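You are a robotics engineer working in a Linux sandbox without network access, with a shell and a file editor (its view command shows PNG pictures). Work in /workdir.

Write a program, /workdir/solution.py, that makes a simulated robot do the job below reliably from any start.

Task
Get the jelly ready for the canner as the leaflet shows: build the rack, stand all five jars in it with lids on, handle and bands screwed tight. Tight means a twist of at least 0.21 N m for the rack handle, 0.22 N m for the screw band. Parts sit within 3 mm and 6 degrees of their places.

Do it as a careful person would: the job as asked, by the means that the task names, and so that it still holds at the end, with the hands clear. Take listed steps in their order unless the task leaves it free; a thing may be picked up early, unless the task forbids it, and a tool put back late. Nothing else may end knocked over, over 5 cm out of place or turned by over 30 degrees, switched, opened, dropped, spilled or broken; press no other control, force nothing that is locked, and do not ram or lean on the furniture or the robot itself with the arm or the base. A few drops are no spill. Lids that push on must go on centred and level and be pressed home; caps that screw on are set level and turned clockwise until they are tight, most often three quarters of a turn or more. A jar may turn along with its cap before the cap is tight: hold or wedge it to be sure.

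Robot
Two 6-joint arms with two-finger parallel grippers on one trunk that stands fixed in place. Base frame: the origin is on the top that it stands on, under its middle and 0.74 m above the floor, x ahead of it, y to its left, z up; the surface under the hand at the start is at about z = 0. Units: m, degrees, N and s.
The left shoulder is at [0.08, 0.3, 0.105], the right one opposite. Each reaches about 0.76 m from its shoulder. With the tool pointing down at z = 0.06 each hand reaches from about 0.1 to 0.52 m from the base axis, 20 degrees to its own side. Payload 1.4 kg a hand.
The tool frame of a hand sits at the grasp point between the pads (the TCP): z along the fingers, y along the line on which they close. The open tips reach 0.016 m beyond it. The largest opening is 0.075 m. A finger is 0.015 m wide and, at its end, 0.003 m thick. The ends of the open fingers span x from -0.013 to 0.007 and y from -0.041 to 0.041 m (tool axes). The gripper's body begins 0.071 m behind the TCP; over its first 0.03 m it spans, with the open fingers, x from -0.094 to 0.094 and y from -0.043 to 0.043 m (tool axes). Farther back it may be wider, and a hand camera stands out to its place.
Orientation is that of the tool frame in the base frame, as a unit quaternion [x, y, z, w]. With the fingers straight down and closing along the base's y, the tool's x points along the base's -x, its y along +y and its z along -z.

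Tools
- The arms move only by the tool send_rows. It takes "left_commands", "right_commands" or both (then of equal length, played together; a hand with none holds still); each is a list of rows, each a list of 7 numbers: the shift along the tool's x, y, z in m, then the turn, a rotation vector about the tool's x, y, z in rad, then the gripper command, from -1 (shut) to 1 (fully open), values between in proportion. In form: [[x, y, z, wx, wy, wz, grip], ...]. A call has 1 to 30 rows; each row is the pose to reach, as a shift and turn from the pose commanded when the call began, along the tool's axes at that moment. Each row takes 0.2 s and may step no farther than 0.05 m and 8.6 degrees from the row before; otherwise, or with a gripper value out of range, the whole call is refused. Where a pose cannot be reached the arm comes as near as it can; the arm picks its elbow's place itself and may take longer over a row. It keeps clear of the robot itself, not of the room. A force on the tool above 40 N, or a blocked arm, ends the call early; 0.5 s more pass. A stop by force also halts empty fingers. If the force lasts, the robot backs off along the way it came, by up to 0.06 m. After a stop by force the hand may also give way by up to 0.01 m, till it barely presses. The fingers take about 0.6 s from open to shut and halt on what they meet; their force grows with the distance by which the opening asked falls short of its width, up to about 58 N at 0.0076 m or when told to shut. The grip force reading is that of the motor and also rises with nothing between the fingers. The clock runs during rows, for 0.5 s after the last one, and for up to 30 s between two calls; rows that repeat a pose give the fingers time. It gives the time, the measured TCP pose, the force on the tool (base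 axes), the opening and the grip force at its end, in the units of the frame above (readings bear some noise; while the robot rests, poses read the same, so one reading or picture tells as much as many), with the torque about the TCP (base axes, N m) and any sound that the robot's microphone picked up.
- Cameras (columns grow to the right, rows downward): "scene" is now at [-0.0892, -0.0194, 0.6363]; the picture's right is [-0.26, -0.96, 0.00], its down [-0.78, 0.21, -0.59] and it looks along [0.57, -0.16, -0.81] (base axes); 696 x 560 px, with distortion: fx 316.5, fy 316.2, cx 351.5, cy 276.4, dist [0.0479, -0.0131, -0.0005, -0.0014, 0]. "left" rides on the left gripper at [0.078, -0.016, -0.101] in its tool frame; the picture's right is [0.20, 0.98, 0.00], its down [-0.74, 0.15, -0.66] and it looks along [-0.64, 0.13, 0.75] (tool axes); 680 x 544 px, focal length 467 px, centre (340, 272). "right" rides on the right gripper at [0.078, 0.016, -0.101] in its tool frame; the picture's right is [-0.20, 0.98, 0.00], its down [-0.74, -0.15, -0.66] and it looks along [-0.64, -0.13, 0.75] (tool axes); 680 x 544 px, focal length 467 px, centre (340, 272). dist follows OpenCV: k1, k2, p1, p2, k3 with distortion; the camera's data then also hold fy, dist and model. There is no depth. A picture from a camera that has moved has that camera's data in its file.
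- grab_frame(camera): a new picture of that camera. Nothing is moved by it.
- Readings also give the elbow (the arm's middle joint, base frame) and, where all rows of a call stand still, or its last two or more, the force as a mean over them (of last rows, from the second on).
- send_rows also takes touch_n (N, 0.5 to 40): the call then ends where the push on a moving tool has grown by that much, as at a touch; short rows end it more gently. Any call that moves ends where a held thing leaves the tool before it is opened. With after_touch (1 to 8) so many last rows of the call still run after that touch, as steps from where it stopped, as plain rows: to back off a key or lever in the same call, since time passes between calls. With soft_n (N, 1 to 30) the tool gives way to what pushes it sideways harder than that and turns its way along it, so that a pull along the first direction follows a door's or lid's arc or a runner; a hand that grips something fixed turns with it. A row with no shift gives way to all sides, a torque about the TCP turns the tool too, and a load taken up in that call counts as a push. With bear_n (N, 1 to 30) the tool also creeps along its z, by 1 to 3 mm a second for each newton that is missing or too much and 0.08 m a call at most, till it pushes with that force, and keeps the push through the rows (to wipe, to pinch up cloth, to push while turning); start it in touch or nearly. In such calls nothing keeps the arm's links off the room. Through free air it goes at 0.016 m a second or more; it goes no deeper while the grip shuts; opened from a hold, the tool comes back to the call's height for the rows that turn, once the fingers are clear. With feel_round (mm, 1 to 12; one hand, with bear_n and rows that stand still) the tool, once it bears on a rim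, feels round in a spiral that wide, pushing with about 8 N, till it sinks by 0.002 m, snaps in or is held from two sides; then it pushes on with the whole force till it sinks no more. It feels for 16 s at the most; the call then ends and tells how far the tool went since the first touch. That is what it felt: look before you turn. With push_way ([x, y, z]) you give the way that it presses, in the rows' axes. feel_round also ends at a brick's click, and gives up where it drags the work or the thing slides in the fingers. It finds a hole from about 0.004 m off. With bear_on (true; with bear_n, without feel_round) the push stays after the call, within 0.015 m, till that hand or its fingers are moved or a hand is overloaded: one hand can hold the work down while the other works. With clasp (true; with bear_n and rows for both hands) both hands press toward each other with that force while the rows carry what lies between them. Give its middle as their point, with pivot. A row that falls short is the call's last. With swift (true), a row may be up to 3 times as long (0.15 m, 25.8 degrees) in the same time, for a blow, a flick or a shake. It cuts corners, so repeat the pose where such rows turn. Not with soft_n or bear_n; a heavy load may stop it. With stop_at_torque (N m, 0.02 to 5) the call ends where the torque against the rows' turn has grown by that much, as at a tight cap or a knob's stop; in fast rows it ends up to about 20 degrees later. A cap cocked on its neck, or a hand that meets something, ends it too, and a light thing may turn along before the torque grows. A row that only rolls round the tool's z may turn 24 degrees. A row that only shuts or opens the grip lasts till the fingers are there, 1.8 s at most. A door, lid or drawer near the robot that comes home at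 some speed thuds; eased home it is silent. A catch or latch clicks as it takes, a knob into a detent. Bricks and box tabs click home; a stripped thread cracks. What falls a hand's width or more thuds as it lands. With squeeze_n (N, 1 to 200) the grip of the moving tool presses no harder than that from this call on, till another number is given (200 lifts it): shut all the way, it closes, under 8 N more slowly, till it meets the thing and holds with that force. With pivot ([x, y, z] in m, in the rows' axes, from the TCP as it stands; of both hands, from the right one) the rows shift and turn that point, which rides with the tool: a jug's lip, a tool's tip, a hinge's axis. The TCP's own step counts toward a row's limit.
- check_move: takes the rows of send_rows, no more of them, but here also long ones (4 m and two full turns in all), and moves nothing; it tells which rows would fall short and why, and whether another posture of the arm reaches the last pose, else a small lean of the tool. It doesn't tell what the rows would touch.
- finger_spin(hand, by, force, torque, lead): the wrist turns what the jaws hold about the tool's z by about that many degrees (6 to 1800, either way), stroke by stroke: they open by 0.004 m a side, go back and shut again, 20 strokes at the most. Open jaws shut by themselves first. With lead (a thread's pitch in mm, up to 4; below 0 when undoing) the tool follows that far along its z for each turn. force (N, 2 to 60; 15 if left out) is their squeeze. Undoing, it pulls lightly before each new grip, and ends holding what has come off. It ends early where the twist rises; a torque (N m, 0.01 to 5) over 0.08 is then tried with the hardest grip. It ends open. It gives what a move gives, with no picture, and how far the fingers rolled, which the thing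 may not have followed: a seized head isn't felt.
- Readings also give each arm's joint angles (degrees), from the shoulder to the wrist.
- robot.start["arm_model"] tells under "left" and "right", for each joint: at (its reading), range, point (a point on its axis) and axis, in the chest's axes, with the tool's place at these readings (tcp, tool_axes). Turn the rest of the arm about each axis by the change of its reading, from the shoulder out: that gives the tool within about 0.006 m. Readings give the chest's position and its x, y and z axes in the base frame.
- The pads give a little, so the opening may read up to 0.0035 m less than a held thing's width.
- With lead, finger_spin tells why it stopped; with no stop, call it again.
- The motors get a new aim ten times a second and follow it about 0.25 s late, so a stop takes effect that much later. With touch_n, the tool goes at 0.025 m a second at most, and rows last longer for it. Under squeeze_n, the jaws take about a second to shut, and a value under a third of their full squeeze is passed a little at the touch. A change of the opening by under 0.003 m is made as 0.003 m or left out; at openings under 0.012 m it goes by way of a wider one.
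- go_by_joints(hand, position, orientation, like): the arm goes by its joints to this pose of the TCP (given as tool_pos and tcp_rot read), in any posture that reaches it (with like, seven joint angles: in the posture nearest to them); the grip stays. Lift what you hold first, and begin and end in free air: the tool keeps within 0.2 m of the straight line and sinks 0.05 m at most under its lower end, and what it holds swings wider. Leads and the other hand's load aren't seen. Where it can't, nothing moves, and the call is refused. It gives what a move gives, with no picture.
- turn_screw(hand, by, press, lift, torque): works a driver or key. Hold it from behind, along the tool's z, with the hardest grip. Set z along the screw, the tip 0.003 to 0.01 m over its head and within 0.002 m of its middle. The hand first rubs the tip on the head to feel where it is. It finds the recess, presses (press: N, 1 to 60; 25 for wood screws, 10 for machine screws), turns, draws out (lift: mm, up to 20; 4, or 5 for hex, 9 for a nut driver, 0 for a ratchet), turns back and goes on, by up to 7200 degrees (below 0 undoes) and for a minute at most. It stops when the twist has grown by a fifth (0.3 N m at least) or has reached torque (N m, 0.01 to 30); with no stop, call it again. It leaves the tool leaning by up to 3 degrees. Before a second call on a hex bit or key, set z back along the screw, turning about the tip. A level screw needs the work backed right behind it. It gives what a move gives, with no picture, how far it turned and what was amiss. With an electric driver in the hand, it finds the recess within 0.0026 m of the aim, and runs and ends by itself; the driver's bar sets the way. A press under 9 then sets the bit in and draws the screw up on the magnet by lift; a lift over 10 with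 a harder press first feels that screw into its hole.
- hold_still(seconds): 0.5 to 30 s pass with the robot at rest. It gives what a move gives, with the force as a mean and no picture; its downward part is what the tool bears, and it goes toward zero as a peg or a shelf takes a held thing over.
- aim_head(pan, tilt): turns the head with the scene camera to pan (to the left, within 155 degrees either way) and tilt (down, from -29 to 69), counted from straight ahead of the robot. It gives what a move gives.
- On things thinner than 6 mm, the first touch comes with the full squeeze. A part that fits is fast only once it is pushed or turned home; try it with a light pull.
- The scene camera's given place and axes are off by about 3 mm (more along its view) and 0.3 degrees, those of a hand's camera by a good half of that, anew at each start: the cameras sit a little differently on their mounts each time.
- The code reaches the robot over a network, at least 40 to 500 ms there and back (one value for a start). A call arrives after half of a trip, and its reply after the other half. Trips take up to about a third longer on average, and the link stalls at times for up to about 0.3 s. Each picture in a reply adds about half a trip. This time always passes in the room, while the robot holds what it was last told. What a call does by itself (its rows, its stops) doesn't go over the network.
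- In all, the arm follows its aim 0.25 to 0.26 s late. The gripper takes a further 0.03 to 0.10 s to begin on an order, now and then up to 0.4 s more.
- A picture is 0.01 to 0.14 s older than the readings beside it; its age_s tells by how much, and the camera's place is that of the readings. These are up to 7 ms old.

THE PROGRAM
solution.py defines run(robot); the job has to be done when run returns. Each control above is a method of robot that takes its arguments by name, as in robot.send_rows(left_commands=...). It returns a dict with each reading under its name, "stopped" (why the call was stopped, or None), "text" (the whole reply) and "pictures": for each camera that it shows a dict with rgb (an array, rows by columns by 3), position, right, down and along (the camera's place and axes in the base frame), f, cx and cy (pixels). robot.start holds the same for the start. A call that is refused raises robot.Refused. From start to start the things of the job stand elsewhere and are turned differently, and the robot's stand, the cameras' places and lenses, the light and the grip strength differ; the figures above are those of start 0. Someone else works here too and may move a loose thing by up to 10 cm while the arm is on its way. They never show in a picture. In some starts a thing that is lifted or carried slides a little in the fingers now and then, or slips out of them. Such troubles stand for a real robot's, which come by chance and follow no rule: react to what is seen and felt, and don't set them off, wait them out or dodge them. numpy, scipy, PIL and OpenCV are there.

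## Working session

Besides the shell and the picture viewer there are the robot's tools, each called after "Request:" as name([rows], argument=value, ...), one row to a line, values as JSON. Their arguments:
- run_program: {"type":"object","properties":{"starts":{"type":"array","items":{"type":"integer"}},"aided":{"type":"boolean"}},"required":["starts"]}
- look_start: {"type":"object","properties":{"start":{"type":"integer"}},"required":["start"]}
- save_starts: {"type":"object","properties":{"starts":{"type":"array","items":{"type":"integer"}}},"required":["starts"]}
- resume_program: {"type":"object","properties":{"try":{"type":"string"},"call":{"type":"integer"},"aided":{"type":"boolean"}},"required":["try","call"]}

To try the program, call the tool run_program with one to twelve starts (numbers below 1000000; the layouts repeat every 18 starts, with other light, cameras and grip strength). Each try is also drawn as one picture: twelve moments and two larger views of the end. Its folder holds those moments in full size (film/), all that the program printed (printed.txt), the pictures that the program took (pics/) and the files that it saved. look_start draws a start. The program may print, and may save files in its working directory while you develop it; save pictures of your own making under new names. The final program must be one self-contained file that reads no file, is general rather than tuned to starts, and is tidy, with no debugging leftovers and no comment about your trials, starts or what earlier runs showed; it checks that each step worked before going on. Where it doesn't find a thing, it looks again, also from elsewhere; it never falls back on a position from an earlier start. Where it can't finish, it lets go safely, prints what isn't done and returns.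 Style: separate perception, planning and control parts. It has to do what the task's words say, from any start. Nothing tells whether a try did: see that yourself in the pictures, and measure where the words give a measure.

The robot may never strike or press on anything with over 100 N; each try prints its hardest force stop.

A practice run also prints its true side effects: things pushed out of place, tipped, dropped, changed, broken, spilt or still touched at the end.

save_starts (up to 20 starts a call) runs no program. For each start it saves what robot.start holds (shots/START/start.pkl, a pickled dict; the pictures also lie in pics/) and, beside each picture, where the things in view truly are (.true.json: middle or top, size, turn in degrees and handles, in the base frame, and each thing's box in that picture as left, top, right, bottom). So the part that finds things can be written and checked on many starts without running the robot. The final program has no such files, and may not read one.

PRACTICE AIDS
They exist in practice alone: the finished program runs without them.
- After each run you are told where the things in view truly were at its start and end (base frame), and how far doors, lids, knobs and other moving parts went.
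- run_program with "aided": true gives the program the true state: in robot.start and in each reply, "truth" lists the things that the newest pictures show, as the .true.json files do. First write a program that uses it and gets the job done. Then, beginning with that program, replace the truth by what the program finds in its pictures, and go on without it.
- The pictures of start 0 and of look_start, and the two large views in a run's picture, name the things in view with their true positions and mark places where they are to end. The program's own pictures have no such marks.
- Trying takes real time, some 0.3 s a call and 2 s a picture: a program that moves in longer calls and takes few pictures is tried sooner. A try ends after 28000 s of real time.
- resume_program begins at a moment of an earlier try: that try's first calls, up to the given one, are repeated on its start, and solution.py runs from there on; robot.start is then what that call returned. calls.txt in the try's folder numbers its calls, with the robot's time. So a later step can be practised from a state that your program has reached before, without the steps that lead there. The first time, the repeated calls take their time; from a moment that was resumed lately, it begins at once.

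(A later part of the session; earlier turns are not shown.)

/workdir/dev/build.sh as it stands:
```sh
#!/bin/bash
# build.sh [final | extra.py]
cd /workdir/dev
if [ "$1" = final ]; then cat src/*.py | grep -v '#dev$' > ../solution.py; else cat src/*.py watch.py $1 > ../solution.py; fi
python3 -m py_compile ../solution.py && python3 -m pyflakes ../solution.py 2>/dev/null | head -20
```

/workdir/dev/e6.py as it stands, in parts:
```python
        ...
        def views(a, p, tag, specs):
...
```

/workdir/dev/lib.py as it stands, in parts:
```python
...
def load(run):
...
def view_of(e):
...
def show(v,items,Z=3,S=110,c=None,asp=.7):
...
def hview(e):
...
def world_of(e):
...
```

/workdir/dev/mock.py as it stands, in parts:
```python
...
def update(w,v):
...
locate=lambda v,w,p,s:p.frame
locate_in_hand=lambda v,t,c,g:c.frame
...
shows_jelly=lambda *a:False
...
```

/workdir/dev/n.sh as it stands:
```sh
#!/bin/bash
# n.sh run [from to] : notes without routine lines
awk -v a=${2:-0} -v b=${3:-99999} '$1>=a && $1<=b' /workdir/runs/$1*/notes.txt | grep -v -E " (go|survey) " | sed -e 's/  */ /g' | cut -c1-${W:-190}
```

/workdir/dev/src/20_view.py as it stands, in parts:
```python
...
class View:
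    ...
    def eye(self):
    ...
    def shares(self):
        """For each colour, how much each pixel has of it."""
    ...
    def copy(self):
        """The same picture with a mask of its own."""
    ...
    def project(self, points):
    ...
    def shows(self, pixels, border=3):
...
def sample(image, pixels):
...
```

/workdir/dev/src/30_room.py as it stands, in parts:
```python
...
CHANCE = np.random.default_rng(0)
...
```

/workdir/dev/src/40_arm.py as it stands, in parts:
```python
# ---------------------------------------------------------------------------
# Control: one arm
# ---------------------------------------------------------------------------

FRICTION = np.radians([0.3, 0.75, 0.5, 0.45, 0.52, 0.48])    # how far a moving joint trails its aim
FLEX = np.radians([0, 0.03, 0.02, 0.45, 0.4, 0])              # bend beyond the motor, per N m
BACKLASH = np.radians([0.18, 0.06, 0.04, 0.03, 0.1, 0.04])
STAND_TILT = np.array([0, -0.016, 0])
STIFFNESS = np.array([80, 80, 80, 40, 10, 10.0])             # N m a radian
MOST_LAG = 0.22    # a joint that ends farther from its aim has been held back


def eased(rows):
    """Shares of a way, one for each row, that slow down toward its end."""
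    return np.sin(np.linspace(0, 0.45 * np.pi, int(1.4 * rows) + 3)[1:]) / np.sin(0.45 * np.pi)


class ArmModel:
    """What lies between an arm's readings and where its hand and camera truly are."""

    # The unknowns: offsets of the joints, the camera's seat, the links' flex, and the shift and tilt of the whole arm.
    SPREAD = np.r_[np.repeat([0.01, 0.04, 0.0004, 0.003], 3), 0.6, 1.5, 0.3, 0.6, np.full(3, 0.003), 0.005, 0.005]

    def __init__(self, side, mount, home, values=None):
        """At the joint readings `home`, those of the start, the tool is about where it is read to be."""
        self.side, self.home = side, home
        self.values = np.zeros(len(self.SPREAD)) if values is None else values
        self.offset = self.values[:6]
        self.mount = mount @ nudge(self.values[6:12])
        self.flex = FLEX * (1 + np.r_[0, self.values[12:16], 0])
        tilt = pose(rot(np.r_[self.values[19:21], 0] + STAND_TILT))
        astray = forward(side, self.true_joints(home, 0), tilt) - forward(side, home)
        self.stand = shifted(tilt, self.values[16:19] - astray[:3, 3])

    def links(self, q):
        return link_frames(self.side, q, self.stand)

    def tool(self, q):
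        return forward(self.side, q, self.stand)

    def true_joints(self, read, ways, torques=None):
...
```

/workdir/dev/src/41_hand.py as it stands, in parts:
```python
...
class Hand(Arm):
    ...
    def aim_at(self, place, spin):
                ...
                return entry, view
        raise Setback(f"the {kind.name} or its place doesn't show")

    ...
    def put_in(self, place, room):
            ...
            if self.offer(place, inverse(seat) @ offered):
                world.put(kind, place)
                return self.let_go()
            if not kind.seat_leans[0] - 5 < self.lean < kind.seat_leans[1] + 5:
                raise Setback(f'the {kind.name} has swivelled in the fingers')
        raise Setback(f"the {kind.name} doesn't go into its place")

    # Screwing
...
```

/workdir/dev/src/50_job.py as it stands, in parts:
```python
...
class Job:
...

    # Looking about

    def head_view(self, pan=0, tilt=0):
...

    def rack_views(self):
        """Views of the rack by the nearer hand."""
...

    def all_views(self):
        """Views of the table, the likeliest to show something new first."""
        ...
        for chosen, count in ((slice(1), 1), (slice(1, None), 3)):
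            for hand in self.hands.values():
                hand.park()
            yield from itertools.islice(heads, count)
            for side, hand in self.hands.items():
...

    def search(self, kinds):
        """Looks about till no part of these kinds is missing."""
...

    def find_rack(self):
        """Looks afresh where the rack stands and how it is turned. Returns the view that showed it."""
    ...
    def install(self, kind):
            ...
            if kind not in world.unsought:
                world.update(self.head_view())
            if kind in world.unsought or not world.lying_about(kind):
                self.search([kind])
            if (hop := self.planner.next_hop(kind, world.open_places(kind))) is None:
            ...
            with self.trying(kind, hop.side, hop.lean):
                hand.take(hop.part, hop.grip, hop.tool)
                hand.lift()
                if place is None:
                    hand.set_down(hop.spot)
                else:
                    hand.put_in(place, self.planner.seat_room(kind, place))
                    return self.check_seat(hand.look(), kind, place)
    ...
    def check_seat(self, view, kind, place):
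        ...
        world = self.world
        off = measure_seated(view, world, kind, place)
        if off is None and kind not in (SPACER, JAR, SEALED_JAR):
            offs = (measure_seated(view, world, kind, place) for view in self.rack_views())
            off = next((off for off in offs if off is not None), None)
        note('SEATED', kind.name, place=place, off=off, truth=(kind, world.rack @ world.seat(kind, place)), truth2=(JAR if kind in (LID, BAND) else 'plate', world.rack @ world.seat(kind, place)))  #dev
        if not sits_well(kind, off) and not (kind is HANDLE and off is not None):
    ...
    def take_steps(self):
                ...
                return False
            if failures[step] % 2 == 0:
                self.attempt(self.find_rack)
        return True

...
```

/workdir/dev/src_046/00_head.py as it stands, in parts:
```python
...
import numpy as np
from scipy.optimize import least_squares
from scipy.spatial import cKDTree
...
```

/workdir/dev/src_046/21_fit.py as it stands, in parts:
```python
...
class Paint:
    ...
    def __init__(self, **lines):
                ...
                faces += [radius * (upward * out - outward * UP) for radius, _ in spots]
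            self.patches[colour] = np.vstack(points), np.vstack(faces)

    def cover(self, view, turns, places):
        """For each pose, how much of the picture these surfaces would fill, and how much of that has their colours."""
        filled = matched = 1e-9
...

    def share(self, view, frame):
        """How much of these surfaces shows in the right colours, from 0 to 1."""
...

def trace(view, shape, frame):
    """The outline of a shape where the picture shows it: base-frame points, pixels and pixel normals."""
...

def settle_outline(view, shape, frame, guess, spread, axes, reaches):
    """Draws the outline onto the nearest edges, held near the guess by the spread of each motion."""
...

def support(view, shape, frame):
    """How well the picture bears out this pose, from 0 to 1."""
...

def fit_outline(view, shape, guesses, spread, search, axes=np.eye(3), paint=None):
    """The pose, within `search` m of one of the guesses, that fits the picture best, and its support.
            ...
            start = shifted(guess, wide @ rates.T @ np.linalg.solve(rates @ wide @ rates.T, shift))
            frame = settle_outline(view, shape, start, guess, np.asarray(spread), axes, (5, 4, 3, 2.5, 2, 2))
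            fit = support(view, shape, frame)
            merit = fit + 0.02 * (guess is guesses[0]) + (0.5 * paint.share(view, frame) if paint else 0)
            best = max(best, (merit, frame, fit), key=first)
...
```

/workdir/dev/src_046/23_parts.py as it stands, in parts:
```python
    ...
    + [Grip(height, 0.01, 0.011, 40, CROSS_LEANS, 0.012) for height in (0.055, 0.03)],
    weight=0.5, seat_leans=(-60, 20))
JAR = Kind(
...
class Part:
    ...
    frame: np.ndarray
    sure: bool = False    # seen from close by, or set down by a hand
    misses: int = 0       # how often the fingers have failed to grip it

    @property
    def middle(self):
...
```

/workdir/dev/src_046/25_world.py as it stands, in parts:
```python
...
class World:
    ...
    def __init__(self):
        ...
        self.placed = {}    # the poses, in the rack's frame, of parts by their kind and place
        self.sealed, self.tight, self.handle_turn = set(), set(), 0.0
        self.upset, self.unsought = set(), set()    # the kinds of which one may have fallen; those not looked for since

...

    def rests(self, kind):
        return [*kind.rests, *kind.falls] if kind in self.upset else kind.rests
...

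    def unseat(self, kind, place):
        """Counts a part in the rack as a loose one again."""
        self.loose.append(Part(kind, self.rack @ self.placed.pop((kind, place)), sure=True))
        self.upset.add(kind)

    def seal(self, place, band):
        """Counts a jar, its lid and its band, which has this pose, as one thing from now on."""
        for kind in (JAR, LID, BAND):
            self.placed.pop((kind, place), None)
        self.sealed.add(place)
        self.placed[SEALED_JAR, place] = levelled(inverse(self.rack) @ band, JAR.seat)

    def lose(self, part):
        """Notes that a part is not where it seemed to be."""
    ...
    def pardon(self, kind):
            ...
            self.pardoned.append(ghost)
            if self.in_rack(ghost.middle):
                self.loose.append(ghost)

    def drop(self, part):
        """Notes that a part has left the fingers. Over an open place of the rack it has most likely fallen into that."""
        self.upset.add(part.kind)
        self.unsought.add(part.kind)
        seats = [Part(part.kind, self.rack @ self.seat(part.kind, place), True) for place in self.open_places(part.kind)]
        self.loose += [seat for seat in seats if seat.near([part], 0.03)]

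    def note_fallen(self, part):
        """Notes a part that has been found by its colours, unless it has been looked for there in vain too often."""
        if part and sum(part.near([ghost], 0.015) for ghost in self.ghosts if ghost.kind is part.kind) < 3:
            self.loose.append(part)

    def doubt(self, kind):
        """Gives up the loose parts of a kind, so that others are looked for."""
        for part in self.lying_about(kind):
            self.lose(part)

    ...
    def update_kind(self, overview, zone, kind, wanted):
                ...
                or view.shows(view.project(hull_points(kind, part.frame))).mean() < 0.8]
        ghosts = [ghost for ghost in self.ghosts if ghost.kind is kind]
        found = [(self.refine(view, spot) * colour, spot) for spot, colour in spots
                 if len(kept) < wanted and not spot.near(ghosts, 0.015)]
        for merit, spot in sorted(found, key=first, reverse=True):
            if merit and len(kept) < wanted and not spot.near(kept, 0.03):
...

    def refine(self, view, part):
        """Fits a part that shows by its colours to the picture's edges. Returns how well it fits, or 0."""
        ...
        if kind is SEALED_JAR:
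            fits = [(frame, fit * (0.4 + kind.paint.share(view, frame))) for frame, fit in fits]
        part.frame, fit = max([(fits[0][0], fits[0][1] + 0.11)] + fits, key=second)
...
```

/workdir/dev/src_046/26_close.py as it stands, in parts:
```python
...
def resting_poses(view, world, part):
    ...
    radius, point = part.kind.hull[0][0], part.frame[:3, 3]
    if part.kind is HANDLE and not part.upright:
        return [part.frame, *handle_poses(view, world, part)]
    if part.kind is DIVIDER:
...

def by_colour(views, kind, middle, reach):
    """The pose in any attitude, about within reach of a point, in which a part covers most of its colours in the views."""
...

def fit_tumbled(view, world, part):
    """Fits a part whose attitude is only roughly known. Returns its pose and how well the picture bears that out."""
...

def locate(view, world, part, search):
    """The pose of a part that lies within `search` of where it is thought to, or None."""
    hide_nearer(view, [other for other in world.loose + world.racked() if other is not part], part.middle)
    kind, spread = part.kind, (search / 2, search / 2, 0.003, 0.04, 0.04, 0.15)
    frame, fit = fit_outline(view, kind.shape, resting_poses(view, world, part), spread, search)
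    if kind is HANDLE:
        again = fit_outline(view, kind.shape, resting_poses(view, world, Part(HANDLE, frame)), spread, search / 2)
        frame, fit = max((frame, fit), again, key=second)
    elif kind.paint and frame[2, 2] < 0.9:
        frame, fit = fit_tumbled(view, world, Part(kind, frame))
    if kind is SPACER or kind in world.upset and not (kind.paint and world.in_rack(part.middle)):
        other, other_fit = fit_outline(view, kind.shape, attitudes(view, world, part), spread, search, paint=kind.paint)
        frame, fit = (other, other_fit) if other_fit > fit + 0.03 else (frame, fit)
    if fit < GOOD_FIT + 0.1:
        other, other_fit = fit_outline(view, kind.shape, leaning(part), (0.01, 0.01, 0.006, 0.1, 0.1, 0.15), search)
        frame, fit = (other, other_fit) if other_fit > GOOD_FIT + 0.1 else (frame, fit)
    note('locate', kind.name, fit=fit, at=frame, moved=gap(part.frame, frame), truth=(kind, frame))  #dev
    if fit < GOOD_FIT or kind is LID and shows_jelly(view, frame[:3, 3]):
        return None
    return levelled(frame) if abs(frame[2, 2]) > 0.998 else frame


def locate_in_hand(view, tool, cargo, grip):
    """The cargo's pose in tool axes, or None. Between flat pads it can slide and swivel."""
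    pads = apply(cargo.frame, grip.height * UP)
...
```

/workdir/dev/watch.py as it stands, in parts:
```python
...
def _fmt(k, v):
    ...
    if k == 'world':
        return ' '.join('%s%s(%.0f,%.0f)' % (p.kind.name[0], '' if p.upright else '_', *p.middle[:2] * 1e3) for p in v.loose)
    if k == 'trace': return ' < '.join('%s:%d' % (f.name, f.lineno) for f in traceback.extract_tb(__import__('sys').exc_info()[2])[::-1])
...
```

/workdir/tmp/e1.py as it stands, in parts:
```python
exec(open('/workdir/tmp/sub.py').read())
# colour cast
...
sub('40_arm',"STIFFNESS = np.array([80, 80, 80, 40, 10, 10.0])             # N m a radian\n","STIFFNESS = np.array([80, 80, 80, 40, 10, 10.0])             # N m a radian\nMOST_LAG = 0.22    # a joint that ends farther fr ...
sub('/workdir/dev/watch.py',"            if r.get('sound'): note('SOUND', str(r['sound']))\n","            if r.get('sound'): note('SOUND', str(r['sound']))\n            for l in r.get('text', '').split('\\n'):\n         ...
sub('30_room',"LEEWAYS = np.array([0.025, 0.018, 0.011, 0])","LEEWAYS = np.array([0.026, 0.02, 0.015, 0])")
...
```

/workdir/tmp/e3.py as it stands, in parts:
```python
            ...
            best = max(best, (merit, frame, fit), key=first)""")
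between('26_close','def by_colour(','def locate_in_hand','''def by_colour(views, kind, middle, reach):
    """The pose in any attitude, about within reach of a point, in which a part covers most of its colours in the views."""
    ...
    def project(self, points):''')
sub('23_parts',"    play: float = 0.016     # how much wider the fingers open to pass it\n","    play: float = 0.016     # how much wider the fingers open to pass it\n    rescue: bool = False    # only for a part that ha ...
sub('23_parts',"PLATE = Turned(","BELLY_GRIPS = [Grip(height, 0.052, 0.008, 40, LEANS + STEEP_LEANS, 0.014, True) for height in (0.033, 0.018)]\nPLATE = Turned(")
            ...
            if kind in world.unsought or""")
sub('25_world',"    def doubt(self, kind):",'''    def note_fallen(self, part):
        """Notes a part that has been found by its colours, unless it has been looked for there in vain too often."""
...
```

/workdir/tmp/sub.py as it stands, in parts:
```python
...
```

View /workdir/tmp/o.png

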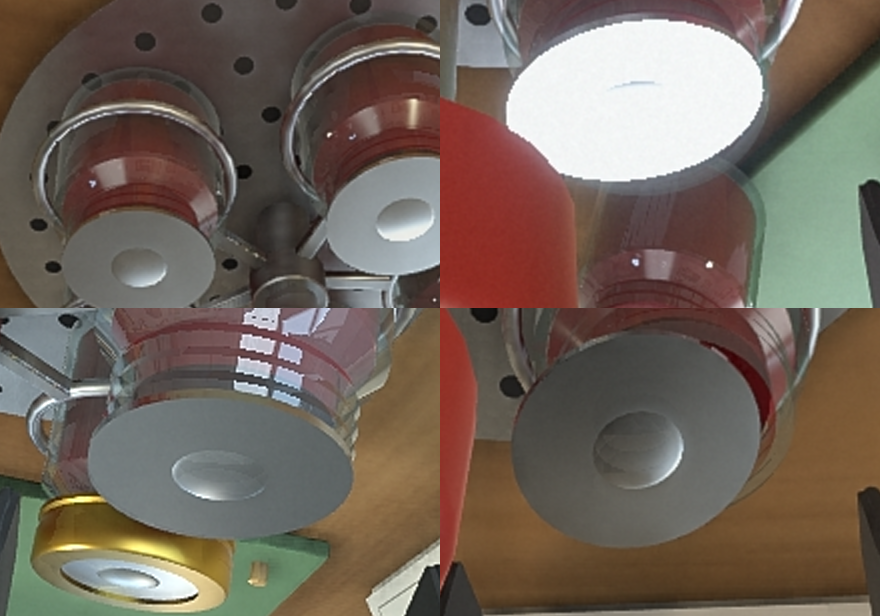

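```bash
cd /workdir; cat > tmp/e2.py <<'E'
exec(open('/workdir/tmp/sub.py').read())
between('21_fit',"def settle_outline(","def support(",'''def edge_pulls(view, shape, frame, reach):
    """A row for each outline point: how far the nearest edge is, how much that counts, and how the point follows
    each shift and turn of the shape."""
    points, pixels, normals = trace(view, shape, frame)
    if len(points) < 12:
        return np.empty((0, 8))
    distance, strength = nearest_edges(view, pixels, normals, reach)
    slope = np.stack([np.sum((view.project(points + 1e-5 * a) - pixels) * normals, 1) for a in np.eye(3)], 1) * 1e5
    return np.c_[distance, strength * point_weights(view, points, pixels), slope,
                 np.cross(points - apply(frame, shape.middle), slope)]


def settle_outline(views, shape, frame, guess, spread, reaches, axes=np.eye(3)):
    """Draws the outline onto the nearest edges in all views, held near the guess by the spread of each motion."""
    to_base = np.kron(np.eye(2), axes)
    for reach in reaches:
        pulls = np.vstack([edge_pulls(view, shape, frame, reach) for view in views])
        distance, strength, rates = pulls[:, 0], pulls[:, 1], pulls[:, 2:] @ to_base * spread
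        pivot = apply(frame, shape.middle)
        strayed = np.r_[pivot - apply(guess, shape.middle), gap(guess, frame)[3:]] @ to_base / spread
        step = np.zeros(6)
        for _ in range(5):
            weight = 0.4 * strength / (1 + ((distance - rates @ step) / (0.3 * reach)) ** 2) ** 2
            step = np.linalg.solve((rates.T * weight) @ rates + np.eye(6), (rates.T * weight) @ distance - strayed)
        step = to_base @ (step * spread)
        frame = pose(rot(step[3:]), pivot + step[:3]) @ shifted(frame, -pivot)
    return frame


''')
between('21_fit',"def support(","def fit_outline(",'''def support(views, shape, frame, blur=1.2):
    """How well the pictures bear out this pose, from 0 to 1, if edges may lie about so many pixels off."""
    pulls = np.vstack([edge_matches(view, shape, frame, blur) for view in views])
    return float(np.average(pulls[:, 0], weights=pulls[:, 1])) if len(pulls) else 0.0


''')
sub('21_fit',"def support(views",'''def edge_matches(view, shape, frame, blur):
    """A row for each outline point: how well it lies on an edge, and how much that counts."""
    points, pixels, normals = trace(view, shape, frame)
    if len(pixels) < 12:
        return np.empty((0, 2))
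    distance, strength = nearest_edges(view, pixels, normals, blur / 0.6)
    return np.c_[np.minimum(strength / 0.4, 1) * np.exp(-(distance / blur) ** 2), point_weights(view, points, pixels)]


def support(views''')
sub('21_fit','''    pulls = np.vstack([edge_matches(view, shape, frame, blur) for view in views])
    return float(np.average(pulls[:, 0], weights=pulls[:, 1])) if len(pulls) else 0.0''','''    matches, weights = np.vstack([edge_matches(view, shape, frame, blur) for view in views]).T
    return float(matches @ weights / max(weights.sum(), 1e-9))''')
sub('21_fit','''settle_outline(view, shape, start, guess, np.asarray(spread), axes, (5, 4, 3, 2.5, 2, 2))
            fit = support(view, shape, frame)''','''settle_outline([view], shape, start, guess, np.asarray(spread), (5, 4, 3, 2.5, 2, 2), axes)
            fit = support([view], shape, frame)''')
sub('21_fit',"paint.share(view, frame) if paint","paint.share([view], frame) if paint")
between('21_fit',"    def share(self, view, frame):","def trace(",'''    def share(self, views, frame):
        """How much of these surfaces shows in the right colours, from 0 to 1."""
        filled, matched = sum(self.cover(view, frame[None, :3, :3], frame[None, :3, 3])[:, 0] for view in views)
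        return matched / max(filled, 1e-6)


''')
sub('21_fit','''            self.patches[colour] = np.vstack(points), np.vstack(faces)
''','''            self.patches[colour] = np.vstack(points), np.vstack(faces)
        self.colour = next(iter(lines))    # the main one
        self.middle = self.patches[self.colour][0].mean(0)
''')
sub('25_world',"kind.paint.share(view, frame)","kind.paint.share([view], frame)")
sub('23_parts',"    weight=0.5, seat_leans=(-60, 20))","    weight=0.5, seat_leans=(-60, 20),\n    paint=Paint(knob=[(0, 86.3), (11, 86.3), (15.8, 91.1), (15.8, 106.9), (11, 111.7), (0, 111.7)]))")
sub('00_head',"from scipy.optimize","from scipy.ndimage import gaussian_filter, maximum_filter\nfrom scipy.optimize")
open('/workdir/dev/src/27_fallen.py','w').write('''# ---------------------------------------------------------------------------
# Perception: a part that may lie anyhow, from several sides
# ---------------------------------------------------------------------------

def colour_spots(views, colour, middle):
    """The points near a middle round which the views agree best in showing a colour."""
    cell, across = 0.004, np.arange(-0.15, 0.15, 0.004)
    grid = np.stack(np.meshgrid(across + middle[0], across + middle[1], np.arange(0.002, 0.125, cell)), -1)
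    votes = 0
    for view in views:
        pixels = view.project(grid.reshape(len(grid), -1, 3))
        votes += view.shows(pixels) * (sample(view.shares[colour], pixels) - 0.55)
    density = gaussian_filter(np.maximum(votes.reshape(grid.shape[:3]) - 0.45, 0), 0.012 / cell, mode='constant')
    peaks = (density == maximum_filter(density, 11)) & (density > max(0.01, 0.25 * density.max()))
    return grid[peaks][np.argsort(-density[peaks])[:3]]


def by_colour(views, paint, spot):
    """Where, near a spot, the middle of a paint has to be for it to cover most of its colours in the views."""
    turns, middles = Rotation.random(600, CHANCE), spot + CHANCE.normal(0, 0.012, (600, 3))
    for scatter in np.geomspace(1, 0.08, 10):
        matrices = turns.as_matrix()
        filled, matched = sum(paint.cover(view, matrices, middles - matrices @ paint.middle) for view in views)
        ranks = np.argsort(0.45 * filled - matched)[np.arange(600) % int(15 + 90 * scatter)]
        turns = Rotation.from_rotvec(CHANCE.normal(0, 0.45 * scatter, (600, 3))) * turns[ranks]
        middles = middles[ranks] + CHANCE.normal(0, 0.008 * scatter, (600, 3))
    return middles.mean(0)


def all_attitudes(kind, spot):
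    """Poses of a part in which its paint's middle is at a spot, and in which it doesn't reach far into the table."""
    arm = np.linalg.norm(hull_points(kind, pose(place=-kind.paint.middle)), axis=1).max()
    heights = np.linspace(1, -1, int(12 * (arm / 0.009) ** 2))
    turns = [rot(UP * 2.4 * k) @ rot((0, np.arccos(height), 0)) for k, height in enumerate(heights)]
    frames = [pose(turn, spot - turn @ kind.paint.middle) for turn in turns]
    return [frame for frame in frames if hull_points(kind, frame)[:, 2].min() > -0.012]


def by_edges(views, kind, frames):
    """The pose, near one of these, that the views bear out best."""
    def merit(frame):
        sunk = max(-0.004 - hull_points(kind, frame)[:, 2].min(), 0)
        return support(views, kind.shape, frame, reaches[-1] / 2) + 0.3 * kind.paint.share(views, frame) - 10 * sunk

    for keep, reaches in ((20, (9, 6)), (8, (6, 5, 4)), (3, (5, 4, 3)), (1, (4, 3, 3))):
        frames = [settle_outline(views, kind.shape, frame, frame, TUMBLED, reaches) for frame in frames]
        frames = sorted(frames, key=merit, reverse=True)[:keep]
        middle = pose(place=kind.shape.middle)
        frames += [frame @ middle @ nudge(CHANCE.normal(0, 0.6 * TUMBLED)) @ inverse(middle)
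                   for frame in frames for _ in range(50 // keep)]
    return frames[0]


def overlaps(part, other):
    """Whether two parts would have to be inside each other."""
    inner = apply(part.frame, np.linspace(0.2, 0.8, 7)[:, None] * part.kind.hull[-1][2] * UP)
    inner = apply(inverse(other.frame), inner)
    return any(np.any((np.hypot(*inner.T[:2]) < radius) & (inner[:, 2] > low) & (inner[:, 2] < high))
               for radius, low, high in other.kind.hull)


def find_fallen(views, world, kind, middle):
    """A part that lies near a middle in any attitude and is none of the known ones, or None."""
    known, masked = [part for part in world.loose + world.racked() if part.kind.paint], [view.copy() for view in views]
    for view, other in itertools.product(masked, known):
        hide_part(view, other, 0.002)
    for spot in colour_spots(masked, kind.paint.colour, middle):
        spot = by_colour(masked, kind.paint, spot)
        upright = pose(place=spot - kind.paint.middle)
        clear = [view.copy() for view in views]
        for view in clear:
            hide_nearer(view, known, spot)
        clear = sorted(clear, key=lambda view: len(trace(view, kind.shape, upright)[0]))[-5:]
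        if not (frames := all_attitudes(kind, spot)):
            continue
        part = Part(kind, by_edges(clear, kind, frames), sure=True)
        fit, share = support(clear, kind.shape, part.frame, 2), kind.paint.share(clear, part.frame)
        note('fallen', kind.name, spot=1e3 * spot, at=part.frame, fit=fit, share=share, over=any(overlaps(part, other) for other in known), truth=(kind, part.frame))  #dev
        if fit > 0.4 and share > 0.5 and not any(overlaps(part, other) for other in known):
            return part
    return None


''')
between('26_close',"def by_colour(","def fit_tumbled(","")
E
python3 tmp/e2.py; grep -n " fallen " runs/04[456]*/notes.txt | sed -E 's/covers=\[[^]]*\]//' | cut -c6-130
```

```text
045_start113/notes.txt:13: 2131 #22 p9 fallen (301,214,37.2 t52)  T[jel -2,-2 z10 y-112 t57]
046_start130/notes.txt:268:  811 #407 p86 fallen (442,13,43.7 t127)  T[jel -2,-2 z8 y121 t0]
046_start130/notes.txt:310: 1015 #473 p103 fallen (442,12,44.5 t127)  T[jel -2,-2 z8 y121 t0]
046_start130/notes.txt:327: 1118 #502 p113 fallen (440,12,45.4 t126)  T[jel -1,-2 z8 y121 t0]
046_start130/notes.txt:342: 1203 #526 p121 fallen (473,34,53.7 t153)  T[jel -2,-1 z8 y121 t0]
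046_start130/notes.txt:379: 1344 #576 p142 fallen (440,13,44.8 t127)  T[jel -1,-1 z8 y121 t0]
046_start130/notes.txt:414: 1470 #622 p161 fallen (438,12,44.7 t120)  T[jel -1,-1 z8 y121 t0]
046_start130/notes.txt:965: 3049 #1443 p337 fallen (153,-183,38.0 t28)  T[jel +77,+93 z-2 y145 t11]
046_start132/notes.txt:419: 1082 #583 p134 fallen (189,82,25.1 t59)  T[jel +145,-132 z6 y-173 t0]
046_start133/notes.txt:186:  493 #279 p60 fallen (141,-365,80.6 t133)  T[jel +322,+298 z0 y70 t0]
046_start134/notes.txt:354:  928 #478 p104 fallen (162,120,28.9 t39)  T[jel +204,+65 z6 y-161 t0]
046_start134/notes.txt:384: 1026 #519 p117 fallen (157,116,13.8 t40)  T[jel +134,+94 z6 y-104 t0]
046_start134/notes.txt:424: 1174 #573 p135 fallen (209,62,94.0 t150)  T[jel +78,+150 z6 y-104 t0]
046_start134/notes.txt:821: 2280 #1169 p277 fallen (272,136,19.7 t77)  T[jel -5,+5 z-11 y91 t90]
046_start135/notes.txt:243:  671 #369 p76 fallen (461,-117,2.3 t3)  T[jel -1,-1 z0 y65 t0]
046_start135/notes.txt:289:  830 #438 p93 fallen (108,-238,55.9 t99)  T[jel +103,+76 z6 y-168 t0]
046_start135/notes.txt:770: 2097 #1119 p240 fallen (174,25,99.0 t68)  T[jel -81,-169 z-5 y-165 t90]
046_start135/notes.txt:1033: 2847 #1506 p326 fallen (137,20,54.3 t105)  T[ban +110,-90 z57 y4 t0]
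046_start135/notes.txt:1047: 2897 #1526 p334 fallen (146,-264,47.0 t93)  T[ban +163,+77 z57 y-8 t0]
046_start135/notes.txt:1063: 2947 #1548 p344 fallen (157,-240,42.0 t108)  T[ban +158,+59 z57 y-8 t0]
046_start135/notes.txt:1077: 3000 #1567 p352 fallen (137,-288,19.4 t150)  T[ban +170,+111 z57 y-8 t0]
```

```bash
cd /workdir; cat > tmp/ff.py <<'E'
exec(open('/workdir/dev/lib.py').read())
import time
K={k.name[:3]:k for k in KINDS+(SEALED_JAR,)}
def views_upto(P,n):
    es=[]; k=n
    while k>0 and P[k]['cam']==P[n]['cam'] and len(es)<7 and P[k]['state'][P[k]['cam']]['width']>0.07: es.append(P[k]); k-=1
    vs=[hview(e)[0] for e in es]; wood=np.median([view_of(e).wood for e in [e for e in P[1:] if e['cam']==P[n]['cam']][:5]],0)
    for v in vs: v.wood=wood
    return vs
def note(*a,**k):
    if a[0]!='fallen': return
    kind,F=k['truth']; c=Part(kind,F).middle; nm={'jar':'jelly','sealed jar':'jelly'}.get(kind.name,kind.name)
    ts=sorted([t for t in TR if nm in t['name']],key=lambda t:distance(t['centre'],c))[:1]
    print('   spot',k['spot'].round(),'mid',(c*1e3).round(),'t%.0f'%np.degrees(np.arccos(F[2,2])),'fit %.2f share %.2f'%(k['fit'],k['share']),'OVER'*k['over'],[((np.array(t['centre'])-c)*1e3).round().tolist()+[round(t['tilt'])] for t in ts])
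    global LAST; LAST=F
if __name__=='__main__':
  ims=[]
  for a in sys.argv[1:]:
    r,s,n,kn=a.split(':'); log,P=load(f'{r}_start{s}'); n=int(n); vs=views_upto(P,n); w=world_of(P[n]); TR=sum([P[k]['truth'] or [] for k in range(n,n-5,-1)],[])
    t=time.time(); print(a,len(vs)); LAST=None; p=find_fallen(vs,w,K[kn],w.rack[:3,3]); print('   ->',p is not None,'%.0fs'%(time.time()-t))
    if p is not None:
        for v in sorted(vs,key=lambda v:-len(trace(v,p.kind.shape,p.frame)[0]))[:2]: ims.append(show(v,[(p.kind.shape,p.frame)],1,140))
  if ims: grid(ims,4,'o')
E
(python3 tmp/ff.py 045:113:9:sea 046:130:86:jar 046:130:337:sea 046:134:277:sea 046:135:76:jar 046:132:134:jar 046:133:60:jar 046:134:104:jar 046:135:326:ban 046:135:240:sea) 2>&1; W=120 dev/n.sh 046_start129 | grep -E "survey|SETBACK" | sed -n 3,12p; python3 - <<'E'
exec(open('/workdir/dev/lib.py').read())
log,P=load('046_start129'); print([(i,e['cam'][0]) for i,e in enumerate(P[:75]) if i>38])
E
```

```text
045:113:9:sea 7
   spot [315. 225.  52.] mid [321. 230.  57.] t57 fit 0.66 share 0.79  [[-2.0, -2.0, -3.0, 57]]
   -> True 35s
046:130:86:jar 7
   spot [461.  28.  26.] mid [461.  28.  40.] t1 fit 0.77 share 0.69  [[-2.0, -2.0, -1.0, 0]]
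   -> True 18s
046:130:337:sea 7
   spot [ 172. -135.   19.] mid [ 176. -133.   22.] t91 fit 0.27 share 0.07  [[63.0, 31.0, 13.0, 11]]
   -> False 11s
046:134:277:sea 6
   spot [300. 135.  20.] mid [305. 139.  22.] t92 fit 0.64 share 0.66  [[-7.0, 6.0, 4.0, 90]]
   -> True 16s
046:135:76:jar 6
   spot [ 461. -118.   33.] mid [ 462. -118.   33.] t1 fit 0.70 share 0.92  [[-2.0, -1.0, -2.0, 0]]
   -> True 24s
046:132:134:jar 7
   -> False 0s
046:133:60:jar 5
   -> False 0s
046:134:104:jar 6
   -> False 0s
046:135:326:ban 7
   -> False 0s
046:135:240:sea 6
   -> False 0s
 465 #227 p76 SETBACK the handle is not where it was take:2288 < install:2677 < attempt:2849
 609 #293 p105 SETBACK no handle is within reach install:2673 < attempt:2849
 673 #322 p118 SETBACK no handle is within reach install:2673 < attempt:2849
 811 #387 p147 SETBACK no handle is within reach install:2673 < attempt:2849
 966 #457 p178 SETBACK no handle is within reach install:2673 < attempt:2849
 1111 #524 p208 SETBACK no handle is within reach install:2673 < attempt:2849
 1269 #595 p240 SETBACK no handle is within reach install:2673 < attempt:2849
 1412 #662 p270 SETBACK no handle is within reach install:2673 < attempt:2849
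 1568 #733 p302 SETBACK no handle is within reach install:2673 < attempt:2849
 1712 #800 p332 SETBACK no handle is within reach install:2673 < attempt:2849
[(39, 'l'), (40, 'l'), (41, 'l'), (42, 'l'), (43, 'l'), (44, 's'), (45, 'l'), (46, 's'), (47, 'l'), (48, 'r'), (49, 's'), (50, 's'), (51, 's'), (52, 'l'), (53, 'l'), (54, 'l'), (55, 'l'), (56, 'l'), (57, 'l'), (58, 'l'), (59, 'l'), (60, 'r'), (61, 'r'), (62, 'r'), (63, 'r'), (64, 'r'), (65, 'r'), (66, 'r'), (67, 'r'), (68, 'l'), (69, 'l'), (70, 'l'), (71, 'l'), (72, 'l'), (73, 'l'), (74, 'l')]
```

```bash
cd /workdir; python3 tmp/ff.py 046:129:74:han; python3 - <<'E'
exec(open('/workdir/tmp/ff.py').read().split("if __name__")[0])
log,P=load('046_start130'); vs=views_upto(P,337); w=world_of(P[337]); ims=[]
print([(p.kind.name,(p.middle*1e3).round()) for p in w.loose+w.racked() if p.kind.paint], w.rack[:3,3])
for v in vs[:6]:
    for p in w.loose+w.racked():
        if p.kind.paint: hide_part(v,p,0.002)
    im=v.rgb.copy(); im[v.shares['red']>0.55]=(255,0,255); im[v.hidden>0]//=3
    cv2.circle(im,tuple(v.project([0.239,-0.102,0.03]).astype(int)),8,(0,255,0),2); ims.append(cv2.resize(im,(340,272),interpolation=cv2.INTER_AREA))
grid(ims,3,'o2')
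E
```

```text
046:129:74:han 7
   spot [353. 278.  17.] mid [368. 238.  37.] t111 fit 0.76 share 0.57  [[-4.0, 3.0, 1.0, 110]]
   -> True 42s
[('jar', array([459.,   6.,  39.])), ('band', array([ 67., 158.,   7.])), ('handle', array([ 357., -125.,  102.])), ('sealed jar', array([310., -78.,  38.])), ('sealed jar', array([ 367., -189.,   39.])), ('sealed jar', array([386., -66.,  38.]))] [ 0.356 -0.124  0.   ]
```

View /workdir/tmp/o2.png

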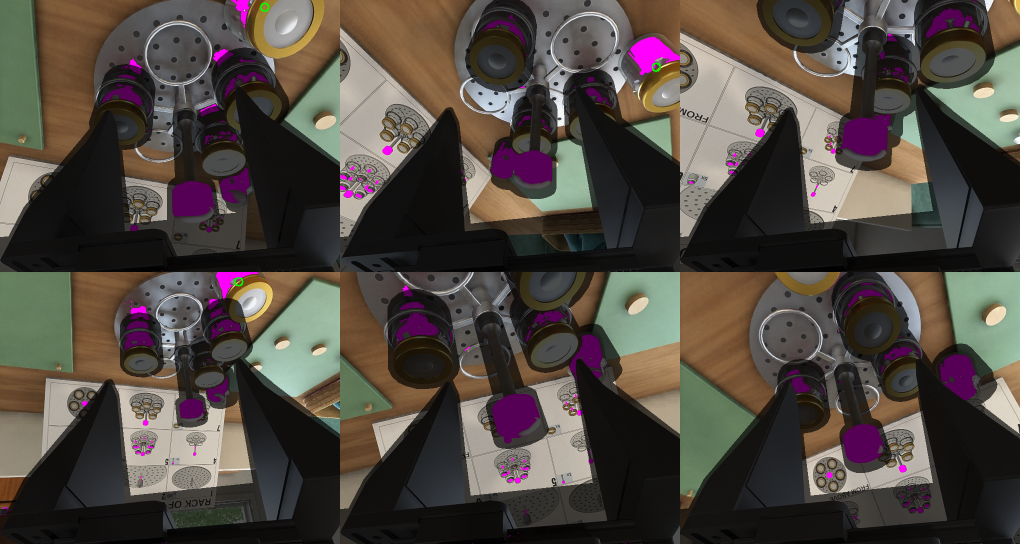

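```bash
cd /workdir; cat > tmp/e3.py <<'E'
exec(open('/workdir/tmp/sub.py').read())
sub('21_fit','''        self.colour = next(iter(lines))    # the main one
        self.middle = self.patches[self.colour][0].mean(0)
''','''        self.middle = np.vstack([points for points, _ in self.patches.values()]).mean(0) * UP
        self.hues = {'red' if colour == 'knob' else colour for colour in lines}    # that other parts may share
''')
sub('27_fallen','''def colour_spots(views, colour, middle):
    """The points near a middle round which the views agree best in showing a colour."""''','''def colour_spots(views, paint, middle):
    """The points near a middle round which the views agree best in showing a paint's colours."""''')
sub('27_fallen',"(sample(view.shares[colour], pixels) - 0.55)","(sample(sum(map(view.shares.get, paint.patches)), pixels) - 0.55)")
between('27_fallen',"def find_fallen(","\0" and None,'''def find_fallen(views, world, kind, middle):
    """A part that lies near a middle in any attitude and is none of the known ones, or None."""
    known = [part for part in world.loose + world.racked() if part.kind.paint and not part.doubtful]
    alike, masked = [part for part in known if part.kind.paint.hues & kind.paint.hues], [view.copy() for view in views]
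    for view, other in itertools.product(masked, alike):
        hide_part(view, other, 0.002)
    for spot in colour_spots(masked, kind.paint, middle):
        spot, clear = by_colour(masked, kind.paint, spot), [view.copy() for view in views]
        for view in clear:
            hide_nearer(view, known, spot)
        clear = sorted(clear, key=lambda view: len(trace(view, kind.shape, pose(place=spot - kind.paint.middle))[0]))[-5:]
        if frames := all_attitudes(kind, spot):
            part = Part(kind, by_edges(clear, kind, frames), sure=True)
            fit, share = support(clear, kind.shape, part.frame, 2), kind.paint.share(clear, part.frame)
            note('fallen', kind.name, spot=1e3 * spot, at=part.frame, fit=fit, share=share, over=any(overlaps(part, other) for other in alike), truth=(kind, part.frame))  #dev
            if fit > 0.45 and share > 0.35 and not any(overlaps(part, other) for other in alike):
                return part
    return None


''')
# Part
sub('23_parts','''    sure: bool = False    # seen from close by, or set down by a hand
    misses: int = 0       # how often the fingers have failed to grip it
''','''    sure: bool = False        # seen from close by, or set down by a hand
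    doubtful: bool = False    # to be looked at from several sides before it is believed
    misses: int = 0           # how often the fingers have failed to grip it
''')
# World
between('25_world',"    def unseat(","    def seal(",'''    def unseat(self, kind, place):
        """Counts a part in the rack as a loose one again."""
        frame = self.rack @ self.placed.pop((kind, place))
        self.loose.append(Part(kind, frame, sure=True, doubtful=kind in (JAR, SEALED_JAR)))
        self.upset.add(kind)

    def refuse(self, kind, place):
        """Notes that a part couldn't be put in. If a lid or band keeps failing, what is under it is put in afresh."""
        self.refusals[kind, place] += 1
        if kind in (LID, BAND) and self.refusals[kind, place] % 2 == 0:
            self.unseat(JAR if kind is LID else LID, place)

''')
sub('25_world',"        self.sealed, self.tight, self.handle_turn = set(), set(), 0.0\n","        self.sealed, self.tight, self.handle_turn, self.refusals = set(), set(), 0.0, Counter()\n")
between('25_world',"    def drop(","    def doubt(",'''    def drop(self, part):
        """Notes that a part has left the fingers. Over an open place of the rack it has most likely fallen into that."""
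        kind = part.kind
        self.upset.add(kind)
        self.unsought.add(kind)
        if kind.paint:
            self.suspect(kind, part.middle)
        else:
            seats = [Part(kind, self.rack @ self.seat(kind, place), sure=True) for place in self.open_places(kind)]
            self.loose += [seat for seat in seats if seat.near([part], 0.03)]

    def suspect(self, kind, point):
        """Notes that a part may lie somewhere near a point, perhaps on top of something."""
        self.loose.append(Part(kind, pose(place=point * (1, 1, 0) + 0.02 * UP), sure=True, doubtful=True))

''')
between('25_world',"        ghosts = [ghost for ghost in self.ghosts if ghost.kind is kind]\n        found =","        for merit, spot in sorted(found",'''        found = [(self.merit(view, spot) * colour, spot) for spot, colour in spots if len(kept) < wanted]
''')
sub('25_world','''    def refine(self, view, part):''','''    def merit(self, view, part):
        """Rates a part that shows by its colours. One that can be examined counts, as doubtful, even if it fits badly."""
        misled = sum(part.near([ghost], 0.015) for ghost in self.ghosts if ghost.kind is part.kind)
        examinable = part.kind.paint is not None and part.kind in self.upset
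        if misled > examinable:
            return 0
        fit = self.refine(view, part)
        part.doubtful = examinable and bool(misled or not fit or not part.upright or self.in_rack(part.middle))
        return max(fit, 0.1 * examinable)

    def refine(self, view, part):''')
# locate
between('26_close',"def fit_tumbled(","def locate_in_hand(",'''def locate(view, world, part, search):
    """The pose of a part that lies within `search` of where it is thought to, or None."""
    hide_nearer(view, [other for other in world.loose + world.racked() if other is not part], part.middle)
    kind, spread = part.kind, (search / 2, search / 2, 0.003, 0.04, 0.04, 0.15)
    frame, fit = fit_outline(view, kind.shape, resting_poses(view, world, part), spread, search)
    if kind is HANDLE:
        again = fit_outline(view, kind.shape, resting_poses(view, world, Part(HANDLE, frame)), spread, search / 2)
        frame, fit = max((frame, fit), again, key=second)
    if kind is SPACER or kind is LID and kind in world.upset:
        other, other_fit = fit_outline(view, kind.shape, attitudes(view, world, part), spread, search)
        frame, fit = (other, other_fit) if other_fit > fit + 0.03 else (frame, fit)
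    if fit < GOOD_FIT + 0.1:
        other, other_fit = fit_outline(view, kind.shape, leaning(part), (0.01, 0.01, 0.006, 0.1, 0.1, 0.15), search)
        frame, fit = (other, other_fit) if other_fit > GOOD_FIT + 0.1 else (frame, fit)
    note('locate', kind.name, fit=fit, at=frame, moved=gap(part.frame, frame), truth=(kind, frame))  #dev
    if kind is LID and fit < GOOD_FIT and world.place_under(part) is not None:
        frame, fit = part.frame, GOOD_FIT
    by_paint = part.sure and kind.paint and fit > 0.25 and kind.paint.share([view], frame) > 0.5
    if fit < GOOD_FIT and not by_paint or kind is LID and shows_jelly(view, frame[:3, 3]):
        return None
    return levelled(frame) if abs(frame[2, 2]) > 0.998 else frame


''')
sub('25_world','''    def rests(self, kind):''','''    def place_under(self, part):
        """The place of the jar on which a loose lid or band lies, or None."""
        tops = {place: (self.rack @ self.seat(LID, place))[:3, 3] for place in self.places(JAR)}
        return next((place for place, top in tops.items() if np.linalg.norm(part.middle - top) < 0.015), None)

    def rests(self, kind):''')
sub('26_close','''    if part.kind is HANDLE and not part.upright:
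        return [part.frame, *handle_poses(view, world, part)]''','''    if part.kind is HANDLE and abs(part.frame[2, 2]) < 0.2:
        return [part.frame, *handle_poses(view, world, part)]''')
# Job
between('50_job',"    def rack_views(self):","    def all_views(",'''    def views_of(self, middle):
        """Views of a spot from several sides, by the hand that is better placed for it."""
        tools = {side: list(plate_lookouts(hand.model, middle)) for side, hand in self.hands.items()}
        side = min(SIDES, key=lambda side: distance(BASES[side], middle) - min(len(tools[side]), 5))
        yield from self.hand_views(side, tools[side], Room(self.world.columns()))

    def rack_views(self):
        return self.views_of(self.world.rack[:3, 3])

''')
between('50_job',"    def search(self, kinds):","    def find_rack(",'''    def examine(self, kinds):
        """Looks at each doubtful part of these kinds from several sides, to see if it is there and how it lies."""
        world = self.world
        for part in [part for part in world.loose if part.doubtful and part.kind in kinds]:
            middle = part.middle * (1, 1, 0)
            views = list(self.views_of(middle))
            if found := len(views) > 1 and find_fallen(views, world, part.kind, middle):
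                world.loose[world.loose.index(part)] = found
            else:
                world.lose(part)
            self.park_both()

    def search(self, kinds):
        """Looks about till no part of these kinds is missing."""
        world, views = self.world, self.all_views()
        while any(map(world.missing, kinds)) and (view := next(views, None)):
            world.update(view)
            note('survey', world=world)  #dev
            self.examine(kinds)
        for kind in filter(world.missing, kinds):
            if kind.paint and kind in world.upset:
                world.suspect(kind, world.rack[:3, 3])
                self.examine([kind])
            if not world.lying_about(kind):
                world.pardon(kind)
        world.unsought -= set(kinds)

''')
sub('50_job','''            for hand in self.hands.values():
                hand.park()
            yield from itertools.islice''','''            self.park_both()
            yield from itertools.islice''')
sub('50_job','''        for hand in self.hands.values():
            hand.park()
        self.world.follow_plate''','''        self.park_both()
        self.world.follow_plate''')
sub('50_job','''    # Looking about
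''','''    def park_both(self):
        for hand in self.hands.values():
            hand.park()

    # Looking about
''')
sub('25_world','''            if self.in_rack(ghost.middle):
                self.loose.append(ghost)''','''            if self.in_rack(ghost.middle) and not kind.paint:
                self.loose.append(ghost)''')
sub('50_job','''                world.update(self.head_view())
            if kind in world.unsought or''','''                world.update(self.head_view())
            self.examine([kind])
            if kind in world.unsought or''')
sub('50_job','''                hand.take(hop.part, hop.grip, hop.tool)
                hand.lift()
''','''                hand.take(hop.part, hop.grip, hop.tool)
                under = world.place_under(hop.part) if kind is BAND else None
                if under in world.open_places(BAND) and hand.jar_follows(under):
                    return hand.leave_in(under)
                hand.lift()
''')
between('50_job',"        off = measure_seated(view, world, kind, place)\n","        note('SEATED', kind.name",'''        stood = world.placed[kind, place]
        if not sits_well(kind, off := measure_seated(view, world, kind, place)):
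            note('second look', kind.name, off=off)  #dev
            world.placed[kind, place] = stood
            self.find_rack()
            offs = (measure_seated(view, world, kind, place) for view in self.rack_views())
            off = next((off for off in offs if off is not None), off)
''')
sub('50_job','''            if failures[step] % 2 == 0:
                self.attempt(self.find_rack)
''','''            self.attempt(self.find_rack)
''')
sub('41_hand','''                world.put(kind, place)
                return self.let_go()
''','''                return self.leave_in(place)
''')
sub('41_hand','''        raise Setback(f"the {kind.name} doesn't go into its place")
''','''        world.refuse(kind, place)
        raise Setback(f"the {kind.name} doesn't go into its place")

    def leave_in(self, place):
        self.world.put(self.cargo.kind, place)
        self.let_go()
''')
sub('41_hand','''        raise Setback(f"the {kind.name} or its place doesn't show")''','''        if view is not None:
            world.refuse(kind, place)
        raise Setback(f"the {kind.name} or its place doesn't show")''')
sub('/workdir/dev/watch.py',"'' if p.upright else '_'","('' if p.upright else '_') + '?' * p.doubtful")
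E
python3 tmp/e3.py; dev/build.sh; python3 dev/lint.py | tail -30; python3 tmp/ff.py 046:130:337:sea 045:113:9:sea 046:134:277:sea  046:135:240:sea; cat dev/mock.py | head -70
```

```text
unused globals []
unused local outline {'eye'}
long lines [644, 661, 854, 951, 1057, 1121, 1180, 1501, 1535, 1840, 1848, 1874, 1899, 1919, 2541, 2624, 3051, 3057, 3060, 3062, 3063, 3064, 3065, 3066, 3069, 3075, 3076, 3091, 3092, 3103]
046:130:337:sea 7
   spot [ 237. -100.   37.] mid [ 241. -101.   37.] t10 fit 0.78 share 0.61  [[-2.0, -1.0, -2.0, 11]]
   -> True 26s
045:113:9:sea 7
   spot [323. 230.  56.] mid [321. 230.  56.] t57 fit 0.66 share 0.81  [[-2.0, -2.0, -2.0, 57]]
   -> True 30s
046:134:277:sea 6
   spot [308. 138.  22.] mid [305. 141.  24.] t91 fit 0.67 share 0.65  [[-7.0, 4.0, 2.0, 90]]
   -> True 16s
046:135:240:sea 6
   -> False 0s
"""Control-flow test: an ideal robot, perception stubbed by the planner's own world."""
import sys; __name__='x'; sys.modules['x']=sys.modules['__main__']; exec(open('/workdir/dev/sv1.py').read())
import traceback
def build(st):
    w,d,v=surveyed(st); w.rack=pose(rot(UP*np.radians([t for t in LAY[st] if 'plate' in t['name']][0]['yaw']+90)),w.rack[:3,3]*(1,1,0))
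    for kind in (SPACER,BAND,LID):
        for t in LAY[st]:
            if NM[kind.name] in t['name']:
                c=np.array(t['centre']); 
                if kind is SPACER:
                    w.loose=[p for p in w.loose if p.kind is not SPACER]
                    w.loose.append(Part(kind,shifted(pose() if t['tilt']<45 else lying(.013,.01,[t['yaw']+90])[0],c*(1,1,0)+w.ground(c)*UP)))
                elif all(distance(c,p.middle)>.03 for p in w.loose if p.kind is kind) and sum(p.kind is kind for p in w.loose)<5: w.loose.append(Part(kind,pose(place=c*(1,1,0)+w.ground(c,.02)*UP)))
    for p in w.loose:
        if p.kind is LID: p.frame=pose(place=p.frame[:3,3]*(1,1,0)+.019*UP)
        elif p.upright and abs(w.inside_mat(p.frame[:3,3]))>.03 and p.kind is not SPACER: p.frame=pose(rot(UP*bearing(p.frame[:3,0])),p.frame[:3,3]*(1,1,0)+w.ground(p.frame[:3,3])*UP)
    return w
STAND_TILT*=0; FRICTION*=0; FLEX*=0; BACKLASH*=0; STIFFNESS*=1e6
class Robot:
    class Refused(Exception): pass
    def __init__(s):
        s.q={side:np.radians([0,25,-14.5,-10.3,0,0]) for side in SIDES}; s.t=0; s.start=s.reply(); s.start['head pan, tilt']=(0,50); s.grip={side:1 for side in SIDES}
    def reply(s):
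        r={'stopped':None,'t':s.t}
        for side,q in s.q.items():
            T=forward(side,q); a=np.degrees(q*((-1,1,1,1,-1,-1) if side=='left' else 1))+(0,0,90,90,90,0)
            r.update({side+'_joint angles':np.insert(a,2,0),side+'_tool_pos':T[:3,3],side+'_tcp_rot':Rotation.from_matrix(T[:3,:3]).as_quat(),side+'_gripper_width':(getattr(s,'grip',{}).get(side,1)+1)/2*.075 or .04,side+'_wrist_force':(0,0,0),side+'_torque':(0,0,0)})
        return r
    def send_rows(s,left_commands=None,right_commands=None,**k):
        side,rows=('left',left_commands) if left_commands else ('right',right_commands)
        assert 1<=len(rows)<=30; last=np.eye(4)
        for row in rows:
            F=nudge(np.array(row)); g=gap(last,F); assert np.linalg.norm(g[:3])<=.05 and np.linalg.norm(g[3:])<=np.radians(8.6); last=F
        q=solve_joints(side,forward(side,s.q[side])@last); assert q is not None
        s.q[side]=q; s.grip[side]=rows[-1][6]; s.t+=.2*len(rows)+.9; return s.reply()
    def go_by_joints(s,**k): s.t+=1; return s.reply()
    def aim_head(s,**k): s.t+=1; return s.reply()
class FakeView:
    def hide(s,*a): pass
    eye=np.zeros(3)
S=types.SimpleNamespace(out='',twist=0,rng=None,dropped=[],p=0,slipped=set(),strokes=0,cpu=0)
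def note(*words,**kw):
    if words[0]=='HOP':
        v=kw['hop']; S.out+=' %s:%s%d%s(%.0f)'%(words[1][:2],v.side[0]+'s'*v.part.kind.grips.index(v.grip),v.lean,'>' if v.spot.place is not None else '^' if v.spot.frame[2,2]>.7 else '_',v.cost)
    if words[0]=='TURNING': S.out+='[%s%.0f]'%(words[1][0],kw['deg'])
    if words[0]=='LIFT': S.out+='{%s%d}'%(words[1][0],kw['lean'])
    if words[0]=='SETBACK': S.out+=' !!'+words[1]+' @'+'<'.join(f.name for f in traceback.extract_tb(sys.exc_info()[2])[::-1][:4])+'!!'
    if words[0]=='stroke': S.strokes+=1
def look(s): s.link.robot.t+=.8; return FakeView()
Hand.look=look; Job.head_view=lambda s,*a: FakeView(); Job.find_table=lambda s:None; Job.calibrate=lambda s:None
World.follow_plate=lambda s,v:None
def update(w,v):
    w.loose+=S.dropped; S.dropped=[]
    w.loose+=[g for g in w.ghosts]; w.ghosts=[]
real_update=World.update
def holds(h,grip): return h.side not in S.slipped
Hand.holds=holds
_go=Hand.go
def go(h,*a):
    _go(h,*a)
    if h.cargo and h.side not in S.slipped and S.rng.random()<S.p:
        w=h.world; k=h.cargo.kind; rests=list(k.rests)+list(k.falls); room=Room(w.columns())
        pts=S.job.planner.free_points(room,max(k.hull[0][0],.03),14); pt=pts[S.rng.integers(len(pts))]
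        R=rests[S.rng.integers(len(rests))] if k is not LID else k.falls[0]
        S.slipped.add(h.side)
        if any(distance((w.rack@w.seat(k,p))[:3,3],h.carried[:3,3])<.03 for p in w.open_places(k)): S.out+=' <dropin %s>'%k.name; return
        S.dropped.append(Part(k,shifted(R,pt))); S.out+=' <drop %s %s>'%(k.name,'up' if R[2,2]>.7 else 'flip' if R[2,2]<-.7 else 'lie')
Hand.go=go
_rec=Job.recover
def recover(j):
```

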